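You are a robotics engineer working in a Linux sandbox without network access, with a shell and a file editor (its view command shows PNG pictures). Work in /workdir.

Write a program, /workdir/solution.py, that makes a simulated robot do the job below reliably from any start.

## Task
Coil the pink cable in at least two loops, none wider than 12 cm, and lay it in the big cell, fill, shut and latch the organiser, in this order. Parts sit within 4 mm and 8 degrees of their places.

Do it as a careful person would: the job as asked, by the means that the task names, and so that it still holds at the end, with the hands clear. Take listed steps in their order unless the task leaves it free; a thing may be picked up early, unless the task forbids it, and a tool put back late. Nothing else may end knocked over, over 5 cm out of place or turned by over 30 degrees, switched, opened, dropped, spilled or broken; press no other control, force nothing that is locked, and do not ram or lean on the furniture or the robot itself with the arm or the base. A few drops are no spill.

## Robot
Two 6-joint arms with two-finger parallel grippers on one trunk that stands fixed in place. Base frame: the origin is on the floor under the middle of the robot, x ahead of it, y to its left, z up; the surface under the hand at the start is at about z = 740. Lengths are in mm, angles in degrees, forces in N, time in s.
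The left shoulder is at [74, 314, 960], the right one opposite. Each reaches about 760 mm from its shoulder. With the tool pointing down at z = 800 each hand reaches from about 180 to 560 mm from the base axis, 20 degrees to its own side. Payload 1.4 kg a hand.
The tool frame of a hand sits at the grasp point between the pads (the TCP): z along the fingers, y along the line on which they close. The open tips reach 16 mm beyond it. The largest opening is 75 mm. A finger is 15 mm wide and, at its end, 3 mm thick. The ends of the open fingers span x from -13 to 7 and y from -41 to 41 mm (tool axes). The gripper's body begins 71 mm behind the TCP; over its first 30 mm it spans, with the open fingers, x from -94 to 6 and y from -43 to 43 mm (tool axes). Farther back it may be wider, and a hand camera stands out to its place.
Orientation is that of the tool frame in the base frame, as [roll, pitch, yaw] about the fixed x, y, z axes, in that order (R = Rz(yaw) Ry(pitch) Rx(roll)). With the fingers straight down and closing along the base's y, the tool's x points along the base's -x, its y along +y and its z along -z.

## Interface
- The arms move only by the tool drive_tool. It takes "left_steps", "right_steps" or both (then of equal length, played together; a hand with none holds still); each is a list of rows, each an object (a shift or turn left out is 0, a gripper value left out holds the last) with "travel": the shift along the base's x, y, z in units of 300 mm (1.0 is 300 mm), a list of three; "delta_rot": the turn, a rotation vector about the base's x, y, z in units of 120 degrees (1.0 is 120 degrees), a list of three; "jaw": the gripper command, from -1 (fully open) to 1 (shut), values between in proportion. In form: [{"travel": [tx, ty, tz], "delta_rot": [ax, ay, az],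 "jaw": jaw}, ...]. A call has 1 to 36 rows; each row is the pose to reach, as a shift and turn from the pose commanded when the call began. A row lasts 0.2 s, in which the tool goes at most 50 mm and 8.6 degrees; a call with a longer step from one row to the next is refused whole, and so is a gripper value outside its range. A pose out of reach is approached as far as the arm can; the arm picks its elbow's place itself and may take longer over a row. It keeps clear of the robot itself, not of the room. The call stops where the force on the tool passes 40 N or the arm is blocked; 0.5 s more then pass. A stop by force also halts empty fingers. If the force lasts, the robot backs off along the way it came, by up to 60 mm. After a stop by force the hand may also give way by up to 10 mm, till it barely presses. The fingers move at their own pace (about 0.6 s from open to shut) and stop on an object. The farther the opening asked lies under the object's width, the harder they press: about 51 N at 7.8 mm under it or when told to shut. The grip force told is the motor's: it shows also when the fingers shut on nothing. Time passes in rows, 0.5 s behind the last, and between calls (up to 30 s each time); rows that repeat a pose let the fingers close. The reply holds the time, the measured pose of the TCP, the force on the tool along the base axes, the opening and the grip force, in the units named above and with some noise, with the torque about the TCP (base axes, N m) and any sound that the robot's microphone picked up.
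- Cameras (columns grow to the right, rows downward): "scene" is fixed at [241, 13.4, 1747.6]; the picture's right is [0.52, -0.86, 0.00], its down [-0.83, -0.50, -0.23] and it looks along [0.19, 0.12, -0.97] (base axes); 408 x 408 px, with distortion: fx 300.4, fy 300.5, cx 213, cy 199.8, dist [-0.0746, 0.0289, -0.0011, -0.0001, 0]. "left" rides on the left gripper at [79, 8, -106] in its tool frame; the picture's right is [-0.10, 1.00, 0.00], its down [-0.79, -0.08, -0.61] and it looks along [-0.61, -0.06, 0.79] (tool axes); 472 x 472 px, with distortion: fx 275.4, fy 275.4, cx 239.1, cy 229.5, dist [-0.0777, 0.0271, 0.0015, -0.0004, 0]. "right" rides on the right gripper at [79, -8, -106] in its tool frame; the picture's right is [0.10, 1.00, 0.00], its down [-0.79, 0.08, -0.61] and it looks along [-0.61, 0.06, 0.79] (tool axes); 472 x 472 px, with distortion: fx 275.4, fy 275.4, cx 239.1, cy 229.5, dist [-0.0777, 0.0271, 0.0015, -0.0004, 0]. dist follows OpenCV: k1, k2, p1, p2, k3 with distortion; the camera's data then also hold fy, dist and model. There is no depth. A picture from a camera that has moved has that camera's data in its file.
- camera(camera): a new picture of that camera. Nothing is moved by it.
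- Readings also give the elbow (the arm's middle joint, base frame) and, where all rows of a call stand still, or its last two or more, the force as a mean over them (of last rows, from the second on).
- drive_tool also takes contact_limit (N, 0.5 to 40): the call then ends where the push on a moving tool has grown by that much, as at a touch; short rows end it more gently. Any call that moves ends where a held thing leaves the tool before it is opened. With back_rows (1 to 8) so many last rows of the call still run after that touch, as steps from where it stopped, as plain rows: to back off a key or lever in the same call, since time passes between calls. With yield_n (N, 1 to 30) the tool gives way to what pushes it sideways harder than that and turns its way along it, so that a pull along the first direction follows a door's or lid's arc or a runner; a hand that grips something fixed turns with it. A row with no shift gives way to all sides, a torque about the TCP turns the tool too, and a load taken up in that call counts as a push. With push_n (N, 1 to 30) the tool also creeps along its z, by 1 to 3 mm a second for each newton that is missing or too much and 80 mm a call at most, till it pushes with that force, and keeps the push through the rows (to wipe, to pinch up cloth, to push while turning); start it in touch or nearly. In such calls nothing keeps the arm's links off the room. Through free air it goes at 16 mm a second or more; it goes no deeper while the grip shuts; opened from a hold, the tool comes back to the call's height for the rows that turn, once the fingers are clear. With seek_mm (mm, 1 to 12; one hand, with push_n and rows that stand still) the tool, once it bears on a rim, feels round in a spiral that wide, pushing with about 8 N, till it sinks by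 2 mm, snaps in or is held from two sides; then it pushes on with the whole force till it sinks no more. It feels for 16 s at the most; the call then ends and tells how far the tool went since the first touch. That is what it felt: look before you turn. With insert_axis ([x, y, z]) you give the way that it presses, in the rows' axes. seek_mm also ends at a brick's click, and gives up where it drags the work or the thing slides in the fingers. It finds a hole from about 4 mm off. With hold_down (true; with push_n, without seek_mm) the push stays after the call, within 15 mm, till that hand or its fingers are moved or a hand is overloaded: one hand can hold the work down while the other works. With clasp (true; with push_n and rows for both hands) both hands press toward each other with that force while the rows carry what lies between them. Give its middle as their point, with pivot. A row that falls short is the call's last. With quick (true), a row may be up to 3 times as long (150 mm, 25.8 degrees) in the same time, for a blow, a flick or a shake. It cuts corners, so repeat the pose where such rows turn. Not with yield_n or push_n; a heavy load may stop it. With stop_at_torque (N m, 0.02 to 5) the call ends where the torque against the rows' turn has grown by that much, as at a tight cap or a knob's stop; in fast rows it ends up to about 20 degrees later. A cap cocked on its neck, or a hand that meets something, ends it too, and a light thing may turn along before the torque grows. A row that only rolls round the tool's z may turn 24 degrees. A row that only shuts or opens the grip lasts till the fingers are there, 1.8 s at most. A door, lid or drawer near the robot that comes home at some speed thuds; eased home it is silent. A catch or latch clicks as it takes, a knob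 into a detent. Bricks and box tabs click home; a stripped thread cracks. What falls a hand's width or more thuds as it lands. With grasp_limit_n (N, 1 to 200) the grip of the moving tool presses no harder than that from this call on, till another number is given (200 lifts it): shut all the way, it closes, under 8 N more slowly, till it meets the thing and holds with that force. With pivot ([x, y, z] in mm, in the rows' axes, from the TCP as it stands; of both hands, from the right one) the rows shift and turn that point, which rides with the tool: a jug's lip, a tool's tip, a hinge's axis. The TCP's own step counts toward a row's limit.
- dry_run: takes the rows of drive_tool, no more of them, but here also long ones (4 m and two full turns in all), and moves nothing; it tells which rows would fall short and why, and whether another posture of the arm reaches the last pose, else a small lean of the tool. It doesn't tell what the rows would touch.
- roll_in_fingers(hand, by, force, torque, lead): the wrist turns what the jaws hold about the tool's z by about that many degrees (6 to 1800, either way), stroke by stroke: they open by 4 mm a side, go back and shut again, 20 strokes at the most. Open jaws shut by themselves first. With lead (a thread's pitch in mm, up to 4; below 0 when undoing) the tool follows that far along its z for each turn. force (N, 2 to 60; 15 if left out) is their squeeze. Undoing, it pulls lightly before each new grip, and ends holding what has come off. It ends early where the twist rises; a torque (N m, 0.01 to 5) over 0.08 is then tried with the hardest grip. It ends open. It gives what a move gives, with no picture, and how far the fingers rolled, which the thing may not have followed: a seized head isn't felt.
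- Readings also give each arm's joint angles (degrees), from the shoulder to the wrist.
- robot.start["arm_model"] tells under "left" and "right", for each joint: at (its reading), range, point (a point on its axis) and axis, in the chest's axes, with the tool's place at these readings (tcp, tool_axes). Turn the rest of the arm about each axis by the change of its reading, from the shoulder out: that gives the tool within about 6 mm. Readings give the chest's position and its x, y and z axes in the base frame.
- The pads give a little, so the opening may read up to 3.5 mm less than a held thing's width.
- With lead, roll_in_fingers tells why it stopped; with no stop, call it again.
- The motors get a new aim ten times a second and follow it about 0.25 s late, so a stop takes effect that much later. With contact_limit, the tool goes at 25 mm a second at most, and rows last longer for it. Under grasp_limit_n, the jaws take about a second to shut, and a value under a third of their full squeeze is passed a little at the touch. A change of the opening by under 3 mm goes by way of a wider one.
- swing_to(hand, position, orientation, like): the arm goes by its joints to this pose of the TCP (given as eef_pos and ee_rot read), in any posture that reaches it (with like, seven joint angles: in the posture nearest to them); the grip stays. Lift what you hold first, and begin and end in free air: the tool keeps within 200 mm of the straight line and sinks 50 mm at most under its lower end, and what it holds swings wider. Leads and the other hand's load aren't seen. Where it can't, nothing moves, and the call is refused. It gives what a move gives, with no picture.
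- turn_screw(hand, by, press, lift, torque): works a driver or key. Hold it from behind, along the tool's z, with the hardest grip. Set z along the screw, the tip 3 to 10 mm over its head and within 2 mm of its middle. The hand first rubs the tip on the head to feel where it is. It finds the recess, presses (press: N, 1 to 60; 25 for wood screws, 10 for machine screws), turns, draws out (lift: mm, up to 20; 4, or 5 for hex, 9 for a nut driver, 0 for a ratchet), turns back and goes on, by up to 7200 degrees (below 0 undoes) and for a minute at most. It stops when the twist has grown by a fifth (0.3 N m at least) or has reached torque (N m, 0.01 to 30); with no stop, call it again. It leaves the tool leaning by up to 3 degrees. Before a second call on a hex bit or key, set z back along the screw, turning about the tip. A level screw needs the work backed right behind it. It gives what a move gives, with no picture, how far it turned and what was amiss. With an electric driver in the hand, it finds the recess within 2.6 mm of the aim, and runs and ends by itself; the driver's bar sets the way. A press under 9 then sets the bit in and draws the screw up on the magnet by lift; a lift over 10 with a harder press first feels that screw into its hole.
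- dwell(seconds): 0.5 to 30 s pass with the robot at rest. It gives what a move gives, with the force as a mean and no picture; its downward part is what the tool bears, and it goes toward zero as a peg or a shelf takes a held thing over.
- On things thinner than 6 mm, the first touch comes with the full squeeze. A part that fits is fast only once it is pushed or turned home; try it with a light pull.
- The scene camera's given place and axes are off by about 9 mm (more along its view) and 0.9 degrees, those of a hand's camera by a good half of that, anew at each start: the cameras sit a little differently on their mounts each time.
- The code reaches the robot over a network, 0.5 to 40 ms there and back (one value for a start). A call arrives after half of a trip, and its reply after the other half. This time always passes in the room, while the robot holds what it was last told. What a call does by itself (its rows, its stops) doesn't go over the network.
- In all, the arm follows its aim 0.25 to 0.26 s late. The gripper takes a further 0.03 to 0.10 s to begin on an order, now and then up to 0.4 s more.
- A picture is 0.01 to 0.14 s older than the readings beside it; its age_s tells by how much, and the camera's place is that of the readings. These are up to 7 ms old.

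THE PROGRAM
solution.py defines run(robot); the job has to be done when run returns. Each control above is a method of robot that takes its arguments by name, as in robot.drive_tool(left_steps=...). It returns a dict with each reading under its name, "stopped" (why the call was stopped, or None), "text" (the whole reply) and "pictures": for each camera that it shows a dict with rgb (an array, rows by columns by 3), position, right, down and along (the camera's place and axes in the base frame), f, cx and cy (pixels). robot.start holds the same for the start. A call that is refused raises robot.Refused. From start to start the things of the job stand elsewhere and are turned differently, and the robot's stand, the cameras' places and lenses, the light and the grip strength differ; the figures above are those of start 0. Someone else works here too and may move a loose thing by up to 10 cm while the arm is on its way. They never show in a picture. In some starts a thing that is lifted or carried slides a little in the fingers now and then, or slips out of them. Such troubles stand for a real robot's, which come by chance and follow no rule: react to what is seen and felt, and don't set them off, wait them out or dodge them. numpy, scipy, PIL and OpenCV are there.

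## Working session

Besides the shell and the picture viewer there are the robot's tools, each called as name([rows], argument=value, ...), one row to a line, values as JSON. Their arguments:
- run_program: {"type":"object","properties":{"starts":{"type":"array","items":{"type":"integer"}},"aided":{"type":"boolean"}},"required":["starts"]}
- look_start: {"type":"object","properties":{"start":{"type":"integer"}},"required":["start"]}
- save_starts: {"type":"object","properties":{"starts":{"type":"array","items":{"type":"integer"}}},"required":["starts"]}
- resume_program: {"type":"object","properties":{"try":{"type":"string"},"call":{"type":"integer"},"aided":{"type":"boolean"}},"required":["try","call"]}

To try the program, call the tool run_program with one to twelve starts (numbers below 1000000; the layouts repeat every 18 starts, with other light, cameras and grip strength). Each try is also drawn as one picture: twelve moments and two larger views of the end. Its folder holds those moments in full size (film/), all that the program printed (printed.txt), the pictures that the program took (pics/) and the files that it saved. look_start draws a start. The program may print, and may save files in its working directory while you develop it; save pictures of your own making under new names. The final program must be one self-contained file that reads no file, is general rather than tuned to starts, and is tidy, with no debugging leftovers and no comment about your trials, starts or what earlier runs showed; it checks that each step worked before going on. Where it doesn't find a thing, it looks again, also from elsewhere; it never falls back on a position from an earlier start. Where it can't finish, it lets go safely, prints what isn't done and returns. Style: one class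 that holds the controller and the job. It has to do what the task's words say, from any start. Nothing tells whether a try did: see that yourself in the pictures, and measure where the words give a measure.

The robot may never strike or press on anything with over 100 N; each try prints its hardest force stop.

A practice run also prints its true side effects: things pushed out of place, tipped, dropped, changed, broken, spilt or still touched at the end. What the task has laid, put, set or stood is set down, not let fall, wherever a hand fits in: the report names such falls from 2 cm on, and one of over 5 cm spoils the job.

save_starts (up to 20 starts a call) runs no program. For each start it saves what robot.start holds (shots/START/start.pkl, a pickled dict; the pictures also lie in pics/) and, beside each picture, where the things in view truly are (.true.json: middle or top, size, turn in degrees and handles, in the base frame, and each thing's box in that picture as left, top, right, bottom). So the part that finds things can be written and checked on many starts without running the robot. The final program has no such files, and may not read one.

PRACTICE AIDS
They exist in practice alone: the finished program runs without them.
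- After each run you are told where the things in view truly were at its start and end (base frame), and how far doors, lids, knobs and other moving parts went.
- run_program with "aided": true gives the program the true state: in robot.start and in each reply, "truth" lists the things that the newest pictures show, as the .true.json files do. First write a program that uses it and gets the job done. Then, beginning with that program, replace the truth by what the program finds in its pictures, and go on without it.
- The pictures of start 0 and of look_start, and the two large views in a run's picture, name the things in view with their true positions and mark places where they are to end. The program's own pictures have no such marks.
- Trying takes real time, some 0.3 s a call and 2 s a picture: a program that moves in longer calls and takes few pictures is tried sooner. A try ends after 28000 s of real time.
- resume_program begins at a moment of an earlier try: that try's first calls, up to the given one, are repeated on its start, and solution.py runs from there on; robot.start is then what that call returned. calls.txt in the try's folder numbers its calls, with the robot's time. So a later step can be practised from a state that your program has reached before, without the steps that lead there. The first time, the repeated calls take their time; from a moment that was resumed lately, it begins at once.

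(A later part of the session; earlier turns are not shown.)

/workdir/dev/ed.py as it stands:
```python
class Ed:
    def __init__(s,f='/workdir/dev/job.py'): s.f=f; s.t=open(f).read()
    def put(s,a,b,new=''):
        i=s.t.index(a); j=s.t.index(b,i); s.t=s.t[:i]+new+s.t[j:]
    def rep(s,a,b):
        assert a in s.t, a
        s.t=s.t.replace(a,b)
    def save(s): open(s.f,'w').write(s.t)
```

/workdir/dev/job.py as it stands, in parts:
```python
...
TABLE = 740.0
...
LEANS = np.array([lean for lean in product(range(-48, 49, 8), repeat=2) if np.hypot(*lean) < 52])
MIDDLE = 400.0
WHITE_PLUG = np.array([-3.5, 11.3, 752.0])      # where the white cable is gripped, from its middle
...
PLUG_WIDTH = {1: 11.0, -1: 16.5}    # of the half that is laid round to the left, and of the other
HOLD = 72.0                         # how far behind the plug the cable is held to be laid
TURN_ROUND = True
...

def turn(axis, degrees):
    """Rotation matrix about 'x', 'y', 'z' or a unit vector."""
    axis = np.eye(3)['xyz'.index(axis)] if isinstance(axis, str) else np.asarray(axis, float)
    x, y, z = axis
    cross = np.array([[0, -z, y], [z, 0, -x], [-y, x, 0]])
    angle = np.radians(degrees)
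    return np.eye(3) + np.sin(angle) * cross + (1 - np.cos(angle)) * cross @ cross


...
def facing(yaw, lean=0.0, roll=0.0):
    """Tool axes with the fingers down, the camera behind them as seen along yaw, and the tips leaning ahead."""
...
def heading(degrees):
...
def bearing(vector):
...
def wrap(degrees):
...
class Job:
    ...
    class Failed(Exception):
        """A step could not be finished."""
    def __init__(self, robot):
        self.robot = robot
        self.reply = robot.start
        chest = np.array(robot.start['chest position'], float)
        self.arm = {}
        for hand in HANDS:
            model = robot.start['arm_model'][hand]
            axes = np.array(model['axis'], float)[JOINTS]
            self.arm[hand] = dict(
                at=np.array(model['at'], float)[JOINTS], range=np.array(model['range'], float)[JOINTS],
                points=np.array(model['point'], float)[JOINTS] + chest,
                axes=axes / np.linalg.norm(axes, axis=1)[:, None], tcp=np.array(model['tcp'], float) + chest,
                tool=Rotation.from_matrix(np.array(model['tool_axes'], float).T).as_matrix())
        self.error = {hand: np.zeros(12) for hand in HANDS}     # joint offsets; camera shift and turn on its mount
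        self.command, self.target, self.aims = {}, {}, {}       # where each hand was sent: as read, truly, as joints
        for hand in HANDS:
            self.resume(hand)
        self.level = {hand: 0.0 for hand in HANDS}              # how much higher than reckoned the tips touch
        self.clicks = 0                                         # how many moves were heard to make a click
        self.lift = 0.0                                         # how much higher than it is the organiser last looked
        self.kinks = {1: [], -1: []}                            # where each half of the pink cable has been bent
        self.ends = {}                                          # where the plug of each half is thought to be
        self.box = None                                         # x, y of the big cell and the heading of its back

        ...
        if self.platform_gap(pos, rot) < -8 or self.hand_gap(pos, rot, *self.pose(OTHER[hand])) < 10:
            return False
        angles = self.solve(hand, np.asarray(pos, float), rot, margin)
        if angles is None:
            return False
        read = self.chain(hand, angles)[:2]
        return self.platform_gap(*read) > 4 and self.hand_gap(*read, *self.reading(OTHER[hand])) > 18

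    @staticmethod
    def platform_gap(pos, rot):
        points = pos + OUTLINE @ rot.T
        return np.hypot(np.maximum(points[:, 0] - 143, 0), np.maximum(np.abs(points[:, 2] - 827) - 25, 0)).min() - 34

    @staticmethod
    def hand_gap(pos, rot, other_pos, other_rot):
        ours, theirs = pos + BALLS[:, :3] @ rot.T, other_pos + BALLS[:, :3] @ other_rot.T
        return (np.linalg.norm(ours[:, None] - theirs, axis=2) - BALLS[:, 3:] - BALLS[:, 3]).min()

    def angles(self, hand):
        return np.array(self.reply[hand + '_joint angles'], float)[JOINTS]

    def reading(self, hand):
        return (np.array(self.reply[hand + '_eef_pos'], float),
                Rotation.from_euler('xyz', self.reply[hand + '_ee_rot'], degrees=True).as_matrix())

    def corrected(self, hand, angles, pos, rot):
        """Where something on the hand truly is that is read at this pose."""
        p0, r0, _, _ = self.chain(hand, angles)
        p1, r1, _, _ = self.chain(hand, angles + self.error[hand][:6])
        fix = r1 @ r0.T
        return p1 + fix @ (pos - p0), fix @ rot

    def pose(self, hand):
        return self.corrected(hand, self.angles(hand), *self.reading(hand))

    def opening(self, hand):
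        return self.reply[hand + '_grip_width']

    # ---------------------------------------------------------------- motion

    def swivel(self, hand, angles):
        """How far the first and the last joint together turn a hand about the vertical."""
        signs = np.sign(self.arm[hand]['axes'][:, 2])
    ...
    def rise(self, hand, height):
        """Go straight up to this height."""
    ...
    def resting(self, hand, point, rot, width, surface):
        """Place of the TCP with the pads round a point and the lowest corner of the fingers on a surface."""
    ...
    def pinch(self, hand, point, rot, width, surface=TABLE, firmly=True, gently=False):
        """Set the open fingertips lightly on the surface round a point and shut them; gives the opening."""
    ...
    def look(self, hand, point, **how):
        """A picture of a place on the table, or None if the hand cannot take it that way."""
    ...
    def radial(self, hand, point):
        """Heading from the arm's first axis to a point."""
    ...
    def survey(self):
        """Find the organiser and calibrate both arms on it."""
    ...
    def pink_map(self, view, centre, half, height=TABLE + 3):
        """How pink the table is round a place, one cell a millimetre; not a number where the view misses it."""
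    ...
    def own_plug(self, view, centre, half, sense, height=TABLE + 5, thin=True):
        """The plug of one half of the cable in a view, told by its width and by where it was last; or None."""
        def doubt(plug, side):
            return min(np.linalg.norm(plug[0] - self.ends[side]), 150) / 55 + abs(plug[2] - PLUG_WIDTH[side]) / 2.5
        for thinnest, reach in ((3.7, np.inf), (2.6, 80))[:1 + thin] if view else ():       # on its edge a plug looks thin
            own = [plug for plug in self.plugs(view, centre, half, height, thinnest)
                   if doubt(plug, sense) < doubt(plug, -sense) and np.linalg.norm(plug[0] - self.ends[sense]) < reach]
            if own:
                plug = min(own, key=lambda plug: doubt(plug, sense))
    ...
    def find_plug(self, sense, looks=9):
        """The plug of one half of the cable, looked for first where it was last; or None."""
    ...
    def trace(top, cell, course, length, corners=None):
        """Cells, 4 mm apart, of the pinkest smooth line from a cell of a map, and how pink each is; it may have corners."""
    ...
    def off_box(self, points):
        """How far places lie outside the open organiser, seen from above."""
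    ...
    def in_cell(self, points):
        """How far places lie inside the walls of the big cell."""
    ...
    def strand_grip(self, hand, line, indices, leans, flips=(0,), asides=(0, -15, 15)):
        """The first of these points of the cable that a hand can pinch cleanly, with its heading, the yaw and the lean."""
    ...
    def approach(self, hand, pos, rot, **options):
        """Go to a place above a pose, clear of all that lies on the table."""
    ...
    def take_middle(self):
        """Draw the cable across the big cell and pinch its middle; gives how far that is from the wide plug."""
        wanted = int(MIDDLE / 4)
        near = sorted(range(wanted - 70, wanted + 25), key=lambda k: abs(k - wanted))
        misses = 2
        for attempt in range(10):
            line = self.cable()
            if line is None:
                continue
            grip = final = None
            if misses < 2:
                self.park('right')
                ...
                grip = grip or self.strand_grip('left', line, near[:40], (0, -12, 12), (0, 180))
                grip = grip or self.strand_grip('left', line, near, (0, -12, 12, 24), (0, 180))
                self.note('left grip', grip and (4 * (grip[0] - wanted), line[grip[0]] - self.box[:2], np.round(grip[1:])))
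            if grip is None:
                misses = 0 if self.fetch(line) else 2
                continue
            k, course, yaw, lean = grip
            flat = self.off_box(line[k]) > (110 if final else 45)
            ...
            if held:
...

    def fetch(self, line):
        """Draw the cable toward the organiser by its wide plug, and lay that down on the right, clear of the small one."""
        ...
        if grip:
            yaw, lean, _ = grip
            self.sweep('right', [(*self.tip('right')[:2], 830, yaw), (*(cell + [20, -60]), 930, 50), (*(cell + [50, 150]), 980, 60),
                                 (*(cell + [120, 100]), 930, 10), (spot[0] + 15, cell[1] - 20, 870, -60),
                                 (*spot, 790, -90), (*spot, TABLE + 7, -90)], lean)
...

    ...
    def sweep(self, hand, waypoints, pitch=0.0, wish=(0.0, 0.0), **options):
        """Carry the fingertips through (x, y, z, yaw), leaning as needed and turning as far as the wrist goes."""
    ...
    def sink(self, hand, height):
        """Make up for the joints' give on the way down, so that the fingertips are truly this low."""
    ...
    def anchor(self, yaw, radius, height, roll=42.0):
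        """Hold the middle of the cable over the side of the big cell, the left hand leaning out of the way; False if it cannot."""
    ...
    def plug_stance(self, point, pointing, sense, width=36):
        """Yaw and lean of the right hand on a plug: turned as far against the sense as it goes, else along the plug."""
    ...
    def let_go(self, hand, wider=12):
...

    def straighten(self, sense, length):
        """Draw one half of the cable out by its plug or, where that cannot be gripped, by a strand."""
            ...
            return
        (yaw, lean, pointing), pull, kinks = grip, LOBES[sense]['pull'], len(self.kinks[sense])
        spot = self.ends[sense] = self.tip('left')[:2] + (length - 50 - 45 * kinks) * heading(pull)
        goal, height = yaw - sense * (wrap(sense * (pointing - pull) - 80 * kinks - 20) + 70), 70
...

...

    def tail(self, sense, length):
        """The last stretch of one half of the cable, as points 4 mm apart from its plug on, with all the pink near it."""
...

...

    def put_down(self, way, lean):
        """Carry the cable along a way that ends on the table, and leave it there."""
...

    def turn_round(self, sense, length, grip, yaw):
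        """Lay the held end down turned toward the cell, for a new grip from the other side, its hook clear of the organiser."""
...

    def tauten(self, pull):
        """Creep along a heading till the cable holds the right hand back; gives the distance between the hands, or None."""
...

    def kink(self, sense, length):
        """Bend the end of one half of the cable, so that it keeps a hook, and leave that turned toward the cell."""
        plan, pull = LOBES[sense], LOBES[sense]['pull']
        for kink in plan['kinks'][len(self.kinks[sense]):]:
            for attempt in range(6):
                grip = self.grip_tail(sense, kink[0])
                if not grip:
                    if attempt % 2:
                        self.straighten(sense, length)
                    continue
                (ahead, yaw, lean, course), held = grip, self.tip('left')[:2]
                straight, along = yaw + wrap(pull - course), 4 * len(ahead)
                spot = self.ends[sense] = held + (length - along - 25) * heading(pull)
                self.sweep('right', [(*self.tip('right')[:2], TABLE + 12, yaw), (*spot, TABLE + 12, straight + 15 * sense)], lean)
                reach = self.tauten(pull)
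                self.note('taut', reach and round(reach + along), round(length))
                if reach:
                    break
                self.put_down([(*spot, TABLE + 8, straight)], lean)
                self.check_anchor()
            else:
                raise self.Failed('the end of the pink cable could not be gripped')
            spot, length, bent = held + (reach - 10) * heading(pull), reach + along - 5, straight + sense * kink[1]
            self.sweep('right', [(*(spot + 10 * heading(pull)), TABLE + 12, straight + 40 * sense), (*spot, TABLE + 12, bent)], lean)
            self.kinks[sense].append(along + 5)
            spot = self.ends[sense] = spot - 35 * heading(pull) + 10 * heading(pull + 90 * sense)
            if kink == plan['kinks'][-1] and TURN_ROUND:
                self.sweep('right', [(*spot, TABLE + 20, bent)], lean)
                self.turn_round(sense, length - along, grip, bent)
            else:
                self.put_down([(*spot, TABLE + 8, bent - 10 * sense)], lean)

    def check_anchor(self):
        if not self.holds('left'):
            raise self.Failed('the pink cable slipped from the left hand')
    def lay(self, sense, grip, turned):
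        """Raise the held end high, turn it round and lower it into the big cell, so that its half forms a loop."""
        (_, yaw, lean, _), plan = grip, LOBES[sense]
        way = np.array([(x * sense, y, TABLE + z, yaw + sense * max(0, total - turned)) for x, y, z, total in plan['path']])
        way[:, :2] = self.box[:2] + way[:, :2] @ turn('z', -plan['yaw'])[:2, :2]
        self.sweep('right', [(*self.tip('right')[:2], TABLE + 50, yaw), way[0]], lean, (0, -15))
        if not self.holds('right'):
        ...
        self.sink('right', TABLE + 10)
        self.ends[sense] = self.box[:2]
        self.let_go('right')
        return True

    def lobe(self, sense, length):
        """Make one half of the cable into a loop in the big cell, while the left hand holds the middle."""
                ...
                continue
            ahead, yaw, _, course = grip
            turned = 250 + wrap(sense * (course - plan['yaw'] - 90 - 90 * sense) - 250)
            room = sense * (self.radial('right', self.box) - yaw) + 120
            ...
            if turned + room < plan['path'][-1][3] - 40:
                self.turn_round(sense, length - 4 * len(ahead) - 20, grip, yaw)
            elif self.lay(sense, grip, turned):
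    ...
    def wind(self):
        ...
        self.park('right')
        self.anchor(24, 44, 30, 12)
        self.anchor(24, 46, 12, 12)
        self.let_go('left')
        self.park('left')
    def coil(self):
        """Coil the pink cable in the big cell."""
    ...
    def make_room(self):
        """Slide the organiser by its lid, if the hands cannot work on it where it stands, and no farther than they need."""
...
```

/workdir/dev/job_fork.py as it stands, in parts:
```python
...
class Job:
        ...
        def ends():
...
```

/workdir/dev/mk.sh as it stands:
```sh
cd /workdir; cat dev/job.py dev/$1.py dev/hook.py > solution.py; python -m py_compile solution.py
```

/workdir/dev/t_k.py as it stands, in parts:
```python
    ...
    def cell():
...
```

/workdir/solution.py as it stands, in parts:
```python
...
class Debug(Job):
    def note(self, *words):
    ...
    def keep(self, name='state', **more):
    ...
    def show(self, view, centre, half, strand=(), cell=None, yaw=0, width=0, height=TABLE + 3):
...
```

```bash
cd /workdir; cp dev/job.py dev/job_071.py; cat > v/e6.py <<'Q'
import sys; sys.path.insert(0,'dev')
from ed import Ed
e=Ed()
e.rep("MIDDLE = 400.0","MIDDLE = 418.0")
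e.put("HOLD = 72.0 ", "\n\ndef turn(", '''KINKS = ((40, 138), (102, 121), (164, 121))     # how far behind a plug the cable is bent, and how far the hand turns
HOLD = 136.0                        # how far behind the plug the cable is held to be laid
LOBES = {1: dict(drop=-77, aside=-15, anchor=(55, 25, 45), yaw=4, hold=((53, 32), (52, 20), (30, 18)),
                 path=[(21, -61, 222, 309), (78, -25, 168, 458), (39, -33, 97, 459), (-53, -57, 106, 509), (-2, -40, 30, 457), (-11, 6, 10, 506)]),
         -1: dict(drop=-85, aside=28, anchor=(8, 28, 45), yaw=32, hold=((54, 39), (52, 20), (28, 15)),
                  path=[(24, -25, 231, 297), (5, -19, 167, 412), (-7, -59, 79, 396), (-67, 22, 70, 406), (-62, 17, 82, 439), (-20, 1, 10, 424)])}
''')
e.rep("        self.ends = {}   ","        self.hooks = {}                                         # how a half's end was laid down, as points from its plug on\n        self.ends = {}   ")
e.put("        def doubt(plug, side):","            own = [",'''        def doubt(plug, side):
            packed = side != sense and self.in_cell(self.ends[side]) > 0 and self.in_cell(plug[0]) < -25
            return (min(np.linalg.norm(plug[0] - self.ends[side]), 150) / 55 + abs(min(PLUG_WIDTH[side] - plug[2], 3.5)) / 2.5
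                    + 3 * packed)
        for thinnest, reach in ((3.7, np.inf), (2.6, 90 if thin else 45)) if view else ():      # on its edge a plug looks thin
''')
e.rep("grip = grip or self.strand_grip('left', line, near, (0, -12, 12, 24), (0, 180))","grip = grip or self.strand_grip('left', line, near, (0, -12, 12, 24), (0, 180))\n                grip = grip or self.strand_grip('left', line, near[::2], (36, -24), (0, 180))")
e.rep("        misses = 2\n        for attempt in range(10):","        misses, fetches = 2, 0\n        for attempt in range(12):")
e.rep("                misses = 0 if self.fetch(line) else 2\n","                misses = 0 if self.fetch(line, ((0, 0), (-70, 40), (-30, 70))[fetches % 3]) else 2\n                fetches += 1\n")
e.rep("def fetch(self, line):","def fetch(self, line, farther):")
e.rep("(*(cell + [50, 150]), 980, 60),\n                                 (*(cell + [120, 100]), 930, 10)","(*(cell + farther + [50, 150]), 980, 60),\n                                 (*(cell + farther + [120, 100]), 930, 10)")
e.rep("(yaw, lean, pointing), pull, kinks = grip, LOBES[sense]['pull'], len","(yaw, lean, pointing), pull, kinks = grip, self.pull(sense), len")
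e.rep("(length - 50 - 45 * kinks)","(length - 50 - 55 * kinks)")
e.rep("    def straighten(self",'''    def pull(self, sense):
        """Heading along which one half of the cable is drawn out, clear of the parked plug and of the lid."""
        return -85 - np.clip(0.22 * (self.box[0] - 335), 0, 18) if sense > 0 else -70 + 0.3 * min(self.box[2], 0)

    def straighten(self''')
e.put("    def tail(self","    def put_down(",'''    def view_tail(self, centre):
        yaw = 0.6 * self.radial('right', centre)
        return self.look('right', centre - 45 * heading(yaw), yaw=yaw, height=915)

    def tail(self, sense, length):
        """The end of one half of the cable as points 4 mm apart from its plug on, how pink each is, and all the pink near it."""
        plug = self.find_plug(sense)
        if plug is None or self.in_cell(plug[0]) > 0:
            return None
        centre = plug[0] - 35 * heading(plug[1]) + 12 * len(self.kinks[sense]) * heading(plug[1] + 90 * sense)
        view = self.view_tail(centre)
        plug = self.own_plug(view, centre, 130, sense)
        if plug is None:
            return None
        point, pointing, _ = plug
        top = self.pink_map(view, centre, 180, TABLE + 2)
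        cells, pink = self.trace(top, point - 12 * heading(pointing) - centre + 180, pointing + 180, length, [0] + self.kinks[sense])
        self.show(view, centre, 180, cells)
        return cells + centre - 180, pink, np.argwhere(np.nan_to_num(top) > 0.3) + centre - 180

    def hook(self, sense):
        """The same for an end that may cross itself: its stretch between two bends is sought where it was laid down."""
        line, k = self.hooks.pop(sense), int(HOLD / 4) - 1
        centre, shifts, best = line[k], np.array(list(product(range(-40, 41), repeat=2))), (-1, None)
        view = self.view_tail(centre)
        if view is None:
            return None
        top = np.nan_to_num(self.pink_map(view, centre, 180))
        score = ndi.gaussian_filter(top.clip(0, 0.7), 1.6)
        for swing in range(-63, 19, 3):
            shape = (line - centre) @ turn('z', -sense * swing)[:2, :2] + 180
            match = ndi.map_coordinates(score, (shifts[:, None] + shape[k - 7:k + 7]).T, order=1).mean(0)
            match -= 0.002 * np.linalg.norm(shifts, axis=1) + 0.001 * abs(swing + 20)
            if match.max() > best[0]:
                best = match.max(), shape + shifts[match.argmax()], swing, shifts[match.argmax()]
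        cells = best[1]
        pink = ndi.map_coordinates(ndi.maximum_filter(top, 3), cells.T, order=1)
        pink[:k - 7] = 1.0
        self.note('hook', round(best[0], 2), best[2:])
        self.show(view, centre, 180, np.repeat(cells[k - 7:k + 7:6], 10, 0))
        return (cells + centre - 180, pink, np.argwhere(top > 0.3) + centre - 180) if best[0] > 0.2 else None

    def grip_tail(self, sense, along):
        """Pinch the bare cable about this far behind a plug, or give None.

        Gives the end's shape round the fingers, how far along it they hold, the hand's yaw and lean and the cable's heading.
        """
        found = self.hook(sense) if sense in self.hooks else self.tail(sense, max(along + 45, 130))
        if found is None:
            self.note('no tail')
            return None
        line, pink, cells = found
        for k in sorted(range(max(int(along / 4) - 4, 3), int(along / 4) + 4), key=lambda k: abs(4 * k + 4 - along)):
            course = bearing(line[k - 2] - line[k + 2])
            offsets = cells - line[k]
            beside = np.abs(offsets @ heading(course + 90))[np.abs(offsets @ heading(course)) < 13]
            width = min(30.0, 2 * beside[beside > 8].min(initial=99) - 10)
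            clear = width > 15 and self.off_box(line[k]) > 12 and pink[k] > 0.38 and np.mean(pink[:k + 3] > 0.25) > 0.85
            stance = clear and self.plug_stance(line[k], course, sense, width)
            if stance:
                break
        else:
            self.note('no tail grip', along, line[k] - self.box[:2], round(width), np.mean(pink[:k + 3] > 0.25))
            return None
        yaw, lean, parallel = stance
        rot = facing(yaw, lean)
        self.approach('right', self.resting('right', line[k], rot, width, TABLE), rot)
        opening = self.pinch('right', line[k], rot, width)
        self.note('tail', 4 * k + 4, np.round(line[k] - self.box[:2]), round(course), 'yaw', round(yaw), lean, round(width), opening, 'bend', round(sense * wrap(bearing(line[0] - line[6]) - bearing(line[14] - line[24]))))
        if opening > 5.5:
            self.let_go('right')
            return None
        return (line - line[k]) @ turn('z', parallel - yaw)[:2, :2], 4 * k + 4, yaw, lean, course + yaw - parallel

''')
e.put("    def turn_round(","    def tauten(",'''    @staticmethod
    def plug_of(shape, length=14):
        """The place this far ahead of the first point of a cable's end: the middle of its plug, or its tip."""
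        return shape[0] + length * heading(bearing(shape[0] - shape[2]))

    def turn_round(self, sense, length, grip, yaw):
        """Lay the held end down turned toward the cell, for a new grip from the other side, its hook clear of the organiser."""
        shape, along, gripped, lean, course = grip
        plan, tip = LOBES[sense], self.tip('right')[:2]
        ahead = np.vstack([self.plug_of(shape, 32), shape[:along // 4]])
        self.anchor(plan['anchor'][0], plan['aside'], plan['anchor'][2])
        for reach in np.arange(0.68 * length, length - 32, 4):
            at = self.tip('left')[:2] + reach * heading(plan['drop'])
            turned = min(sense * (self.radial('right', at) + 85 - plan['drop']) % 360, 128 + 0.75 * (length - reach))
            hooks = np.array([at + ahead @ turn('z', course - plan['drop'] - sense * less)[:2, :2] for less in np.linspace(turned - 60, turned, 7)])
            if self.off_box(hooks).min() > 12:
                break
        goal = yaw + 90 * sense + wrap(plan['drop'] + sense * (turned - 90) - (course + yaw - gripped))
        self.note('turn round', round(length), round(reach), round(turned), round(self.off_box(hooks).min()), round(yaw), round(goal))
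        self.sweep('right', [(*tip, TABLE + 20, yaw), (*(at + [10 * sense, -8]), TABLE + 40, goal - 15 * sense), (*at, TABLE + 6, goal)], lean)
        self.sink('right', TABLE + 6)
        swing = bearing(self.pose('right')[1][:2, 1]) - 90 - gripped
        self.hooks[sense] = self.tip('right')[:2] + shape @ turn('z', -swing)[:2, :2]
        self.ends[sense] = hooks[3, 1]
        self.let_go('right', 16)

''')
e.put("    def kink(self","    def check_anchor(",'''    def kink(self, sense, length):
        """Bend the end of one half of the cable, so that it keeps a hook, and leave that turned toward the cell."""
        pull = self.pull(sense)
        for place, bend in KINKS:
            for attempt in range(6):
                grip = self.grip_tail(sense, place)
                if not grip:
                    if attempt % 2:
                        self.straighten(sense, length)
                    continue
                (shape, along, yaw, lean, course), held = grip, self.tip('left')[:2]
                straight = yaw + wrap(pull - course)
                spot = held + (length - along - 25) * heading(pull)
                self.sweep('right', [(*self.tip('right')[:2], TABLE + 12, yaw), (*spot, TABLE + 12, straight + 15 * sense)], lean)
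                reach = self.tauten(pull)
                self.note('taut', reach and round(reach + along), round(length))
                if reach:
                    break
                self.put_down([(*spot, TABLE + 8, straight)], lean)
                self.ends[sense] = spot + self.plug_of(shape) @ turn('z', yaw - straight)[:2, :2]
                self.check_anchor()
            else:
                raise self.Failed('the end of the pink cable could not be gripped')
            spot, length, bent = held + (reach - 10) * heading(pull), reach + along - 5, straight + sense * bend
            self.sweep('right', [(*(spot + 10 * heading(pull)), TABLE + 12, straight + 40 * sense), (*spot, TABLE + 12, bent)], lean)
            self.kinks[sense].append(along + 5)
            if place == KINKS[-1][0]:
                self.turn_round(sense, length - along, grip, bent)
            else:
                spot += 10 * heading(pull + 90 * sense) - 35 * heading(pull)
                self.put_down([(*spot, TABLE + 8, bent - 10 * sense)], lean)
                self.ends[sense] = spot + self.plug_of(shape) @ turn('z', yaw - bent + 20 * sense)[:2, :2]

''')
e.rep("(_, yaw, lean, _), plan = grip, LOBES[sense]","(_, _, yaw, lean, _), plan = grip, LOBES[sense]")
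e.rep("[(*self.tip('right')[:2], TABLE + 50, yaw), way[0]]","[(*self.tip('right')[:2], TABLE + 80, yaw), way[0]]")
e.rep('''        self.ends[sense] = self.box[:2]
        self.let_go('right')
        return True''','''        self.ends[sense] = self.box[:2]
        self.let_go('right')
        self.rise('right', 880)
        self.anchor(plan['yaw'], *plan['hold'][2])
        return True''')
e.rep("            ahead, yaw, _, course = grip\n","            _, along, yaw, _, course = grip\n")
e.rep("turned = 250 + wrap(sense * (course - plan['yaw'] - 90 - 90 * sense) - 250)","turned = 220 + wrap(sense * (course - plan['yaw'] - 90 - 90 * sense) - 220)")
e.rep("length - 4 * len(ahead) - 20","length - along - 30")
e.rep("        self.anchor(24, 44, 30, 12)\n        self.anchor(24, 46, 12, 12)\n","        self.anchor(24, 32, 12, 12)\n")
e.save()
Q
python v/e6.py; cat > dev/t_v.py <<'Q'


def test(s, robot):
    s.limit = 560
    s.survey()
    s.keep('cal')
    s.make_room()
    s.coil()
    s.keep('coiled')
Q
sh dev/mk.sh t_v; python dev/names.py solution.py | tail; grep -n "ahead\|TURN_ROUND\|plan\['pull\|plan\['kinks" dev/job.py | cut -c1-120; cat dev/off.py; grep -v -e WARN -e '^$' v7/log3.txt
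```

```text
unused own_plug reach
unused locate_strand side
unused locate_strand aside
unused settle rot
unused turn_round ahead
unused lay turned
unused test robot
undefined run RESUME
no attr {'heard', '__dict__'}
unused defs {'snap', 'latch', '__init__', 'VARIANT', 'raw', 'run', 'release'}
65:    """Tool axes with the fingers down, the camera behind them as seen along yaw, and the tips leaning ahead."""
445:        ahead = points + np.repeat((lines[:, 1] - lines[:, 0]) / counts[:, None], counts, 0)
447:        along = self.project(view, self.placed(ahead, box)) - pixels
1140:        """The place this far ahead of the first point of a cable's end: the middle of its plug, or its tip."""
1147:        ahead = np.vstack([self.plug_of(shape, 32), shape[:along // 4]])
1152:            hooks = np.array([at + ahead @ turn('z', course - plan['drop'] - sense * less)[:2, :2] for less in np.l
import pickle, sys, numpy as np, cv2, json, glob
sys.path.insert(0,'/workdir/dev')
from job import *
np.set_printoptions(precision=1, suppress=True, linewidth=200, legacy='1.25')
class R: pass
def load(run, name='cal.pkl'):
    d=pickle.load(open(f'/workdir/runs/{run}/{name}','rb')); r=R(); r.start=d['start']; s=Job(r); s.error=d['error']; s.box=d['box']
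    s.note=lambda *w: print(*w)
    return s,d
def overlay(s,v,k=2):
    im=cv2.resize(np.uint8(np.clip(v['rgb'][...,::-1]*1.3,0,255)),None,fx=k,fy=k,interpolation=cv2.INTER_CUBIC)
    for a,b in LINES:
        for p in s.project(v,s.placed(np.linspace(a,b,14))): cv2.circle(im,tuple(np.int32((p+.5)*k*16-8)),20,(0,0,255),-1,cv2.LINE_AA,4)
    return im
def sheet(ims,cols,path):
    ims=list(ims)
    while len(ims)%cols: ims.append(np.zeros_like(ims[0]))
    cv2.imwrite(path,np.vstack([np.hstack(ims[r:r+cols]) for r in range(0,len(ims),cols)]))
def startview(st,h):
    shot=st['pictures'][h]; rgb=np.asarray(shot['rgb'],np.float32)
    return dict(hand=h,rgb=rgb,dist=np.array(shot['dist'],float),focal=np.array([shot['f'],shot['fy']]),middle=np.array([shot['cx'],shot['cy']]),pos=np.array(shot['position'],float),rot=np.array([shot['right'],shot['down'],shot['along']],float).T,angles=np.array(st[h+'_joint angles'])[JOINTS],bright=np.log(cv2.GaussianBlur(0.6 * rgb[..., 2] + 0.4 * rgb[..., 1], (0, 0), 0.7) + 25))
def shot(k):
    st=pickle.load(open(f'/workdir/shots/{k}/start.pkl','rb')); r=R(); r.start=st; T={}
    for f in glob.glob(f'/workdir/shots/{k}/pics/*.true.json'):
        for t in json.load(open(f))['things']: T[t['name']]=t
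    return Job(r),st,T
def fileview(f,h='right'):
    shot=json.load(open(f[:-4]+'.json')); rgb=cv2.imread(f)[...,::-1].astype(np.float32)
    return dict(hand=h,rgb=rgb,dist=np.array(shot['dist'],float),focal=np.array([shot['f'],shot['fy']]),middle=np.array([shot['cx'],shot['cy']]),pos=np.array(shot['position'],float),rot=np.array([shot['right'],shot['down'],shot['along']],float).T,pink=3 * (rgb @ np.float32([1, -1.5, 0.5])) / (rgb.sum(2) + 30),bright=np.log(cv2.GaussianBlur(0.6 * rgb[..., 2] + 0.4 * rgb[..., 1], (0, 0), 0.7) + 25))
```

```bash
cd /workdir; grep -v -e WARN -e '^$' v7/log3.txt | tail -12; ps aux | grep m7.py | head -3; nproc
```

```text
2
```

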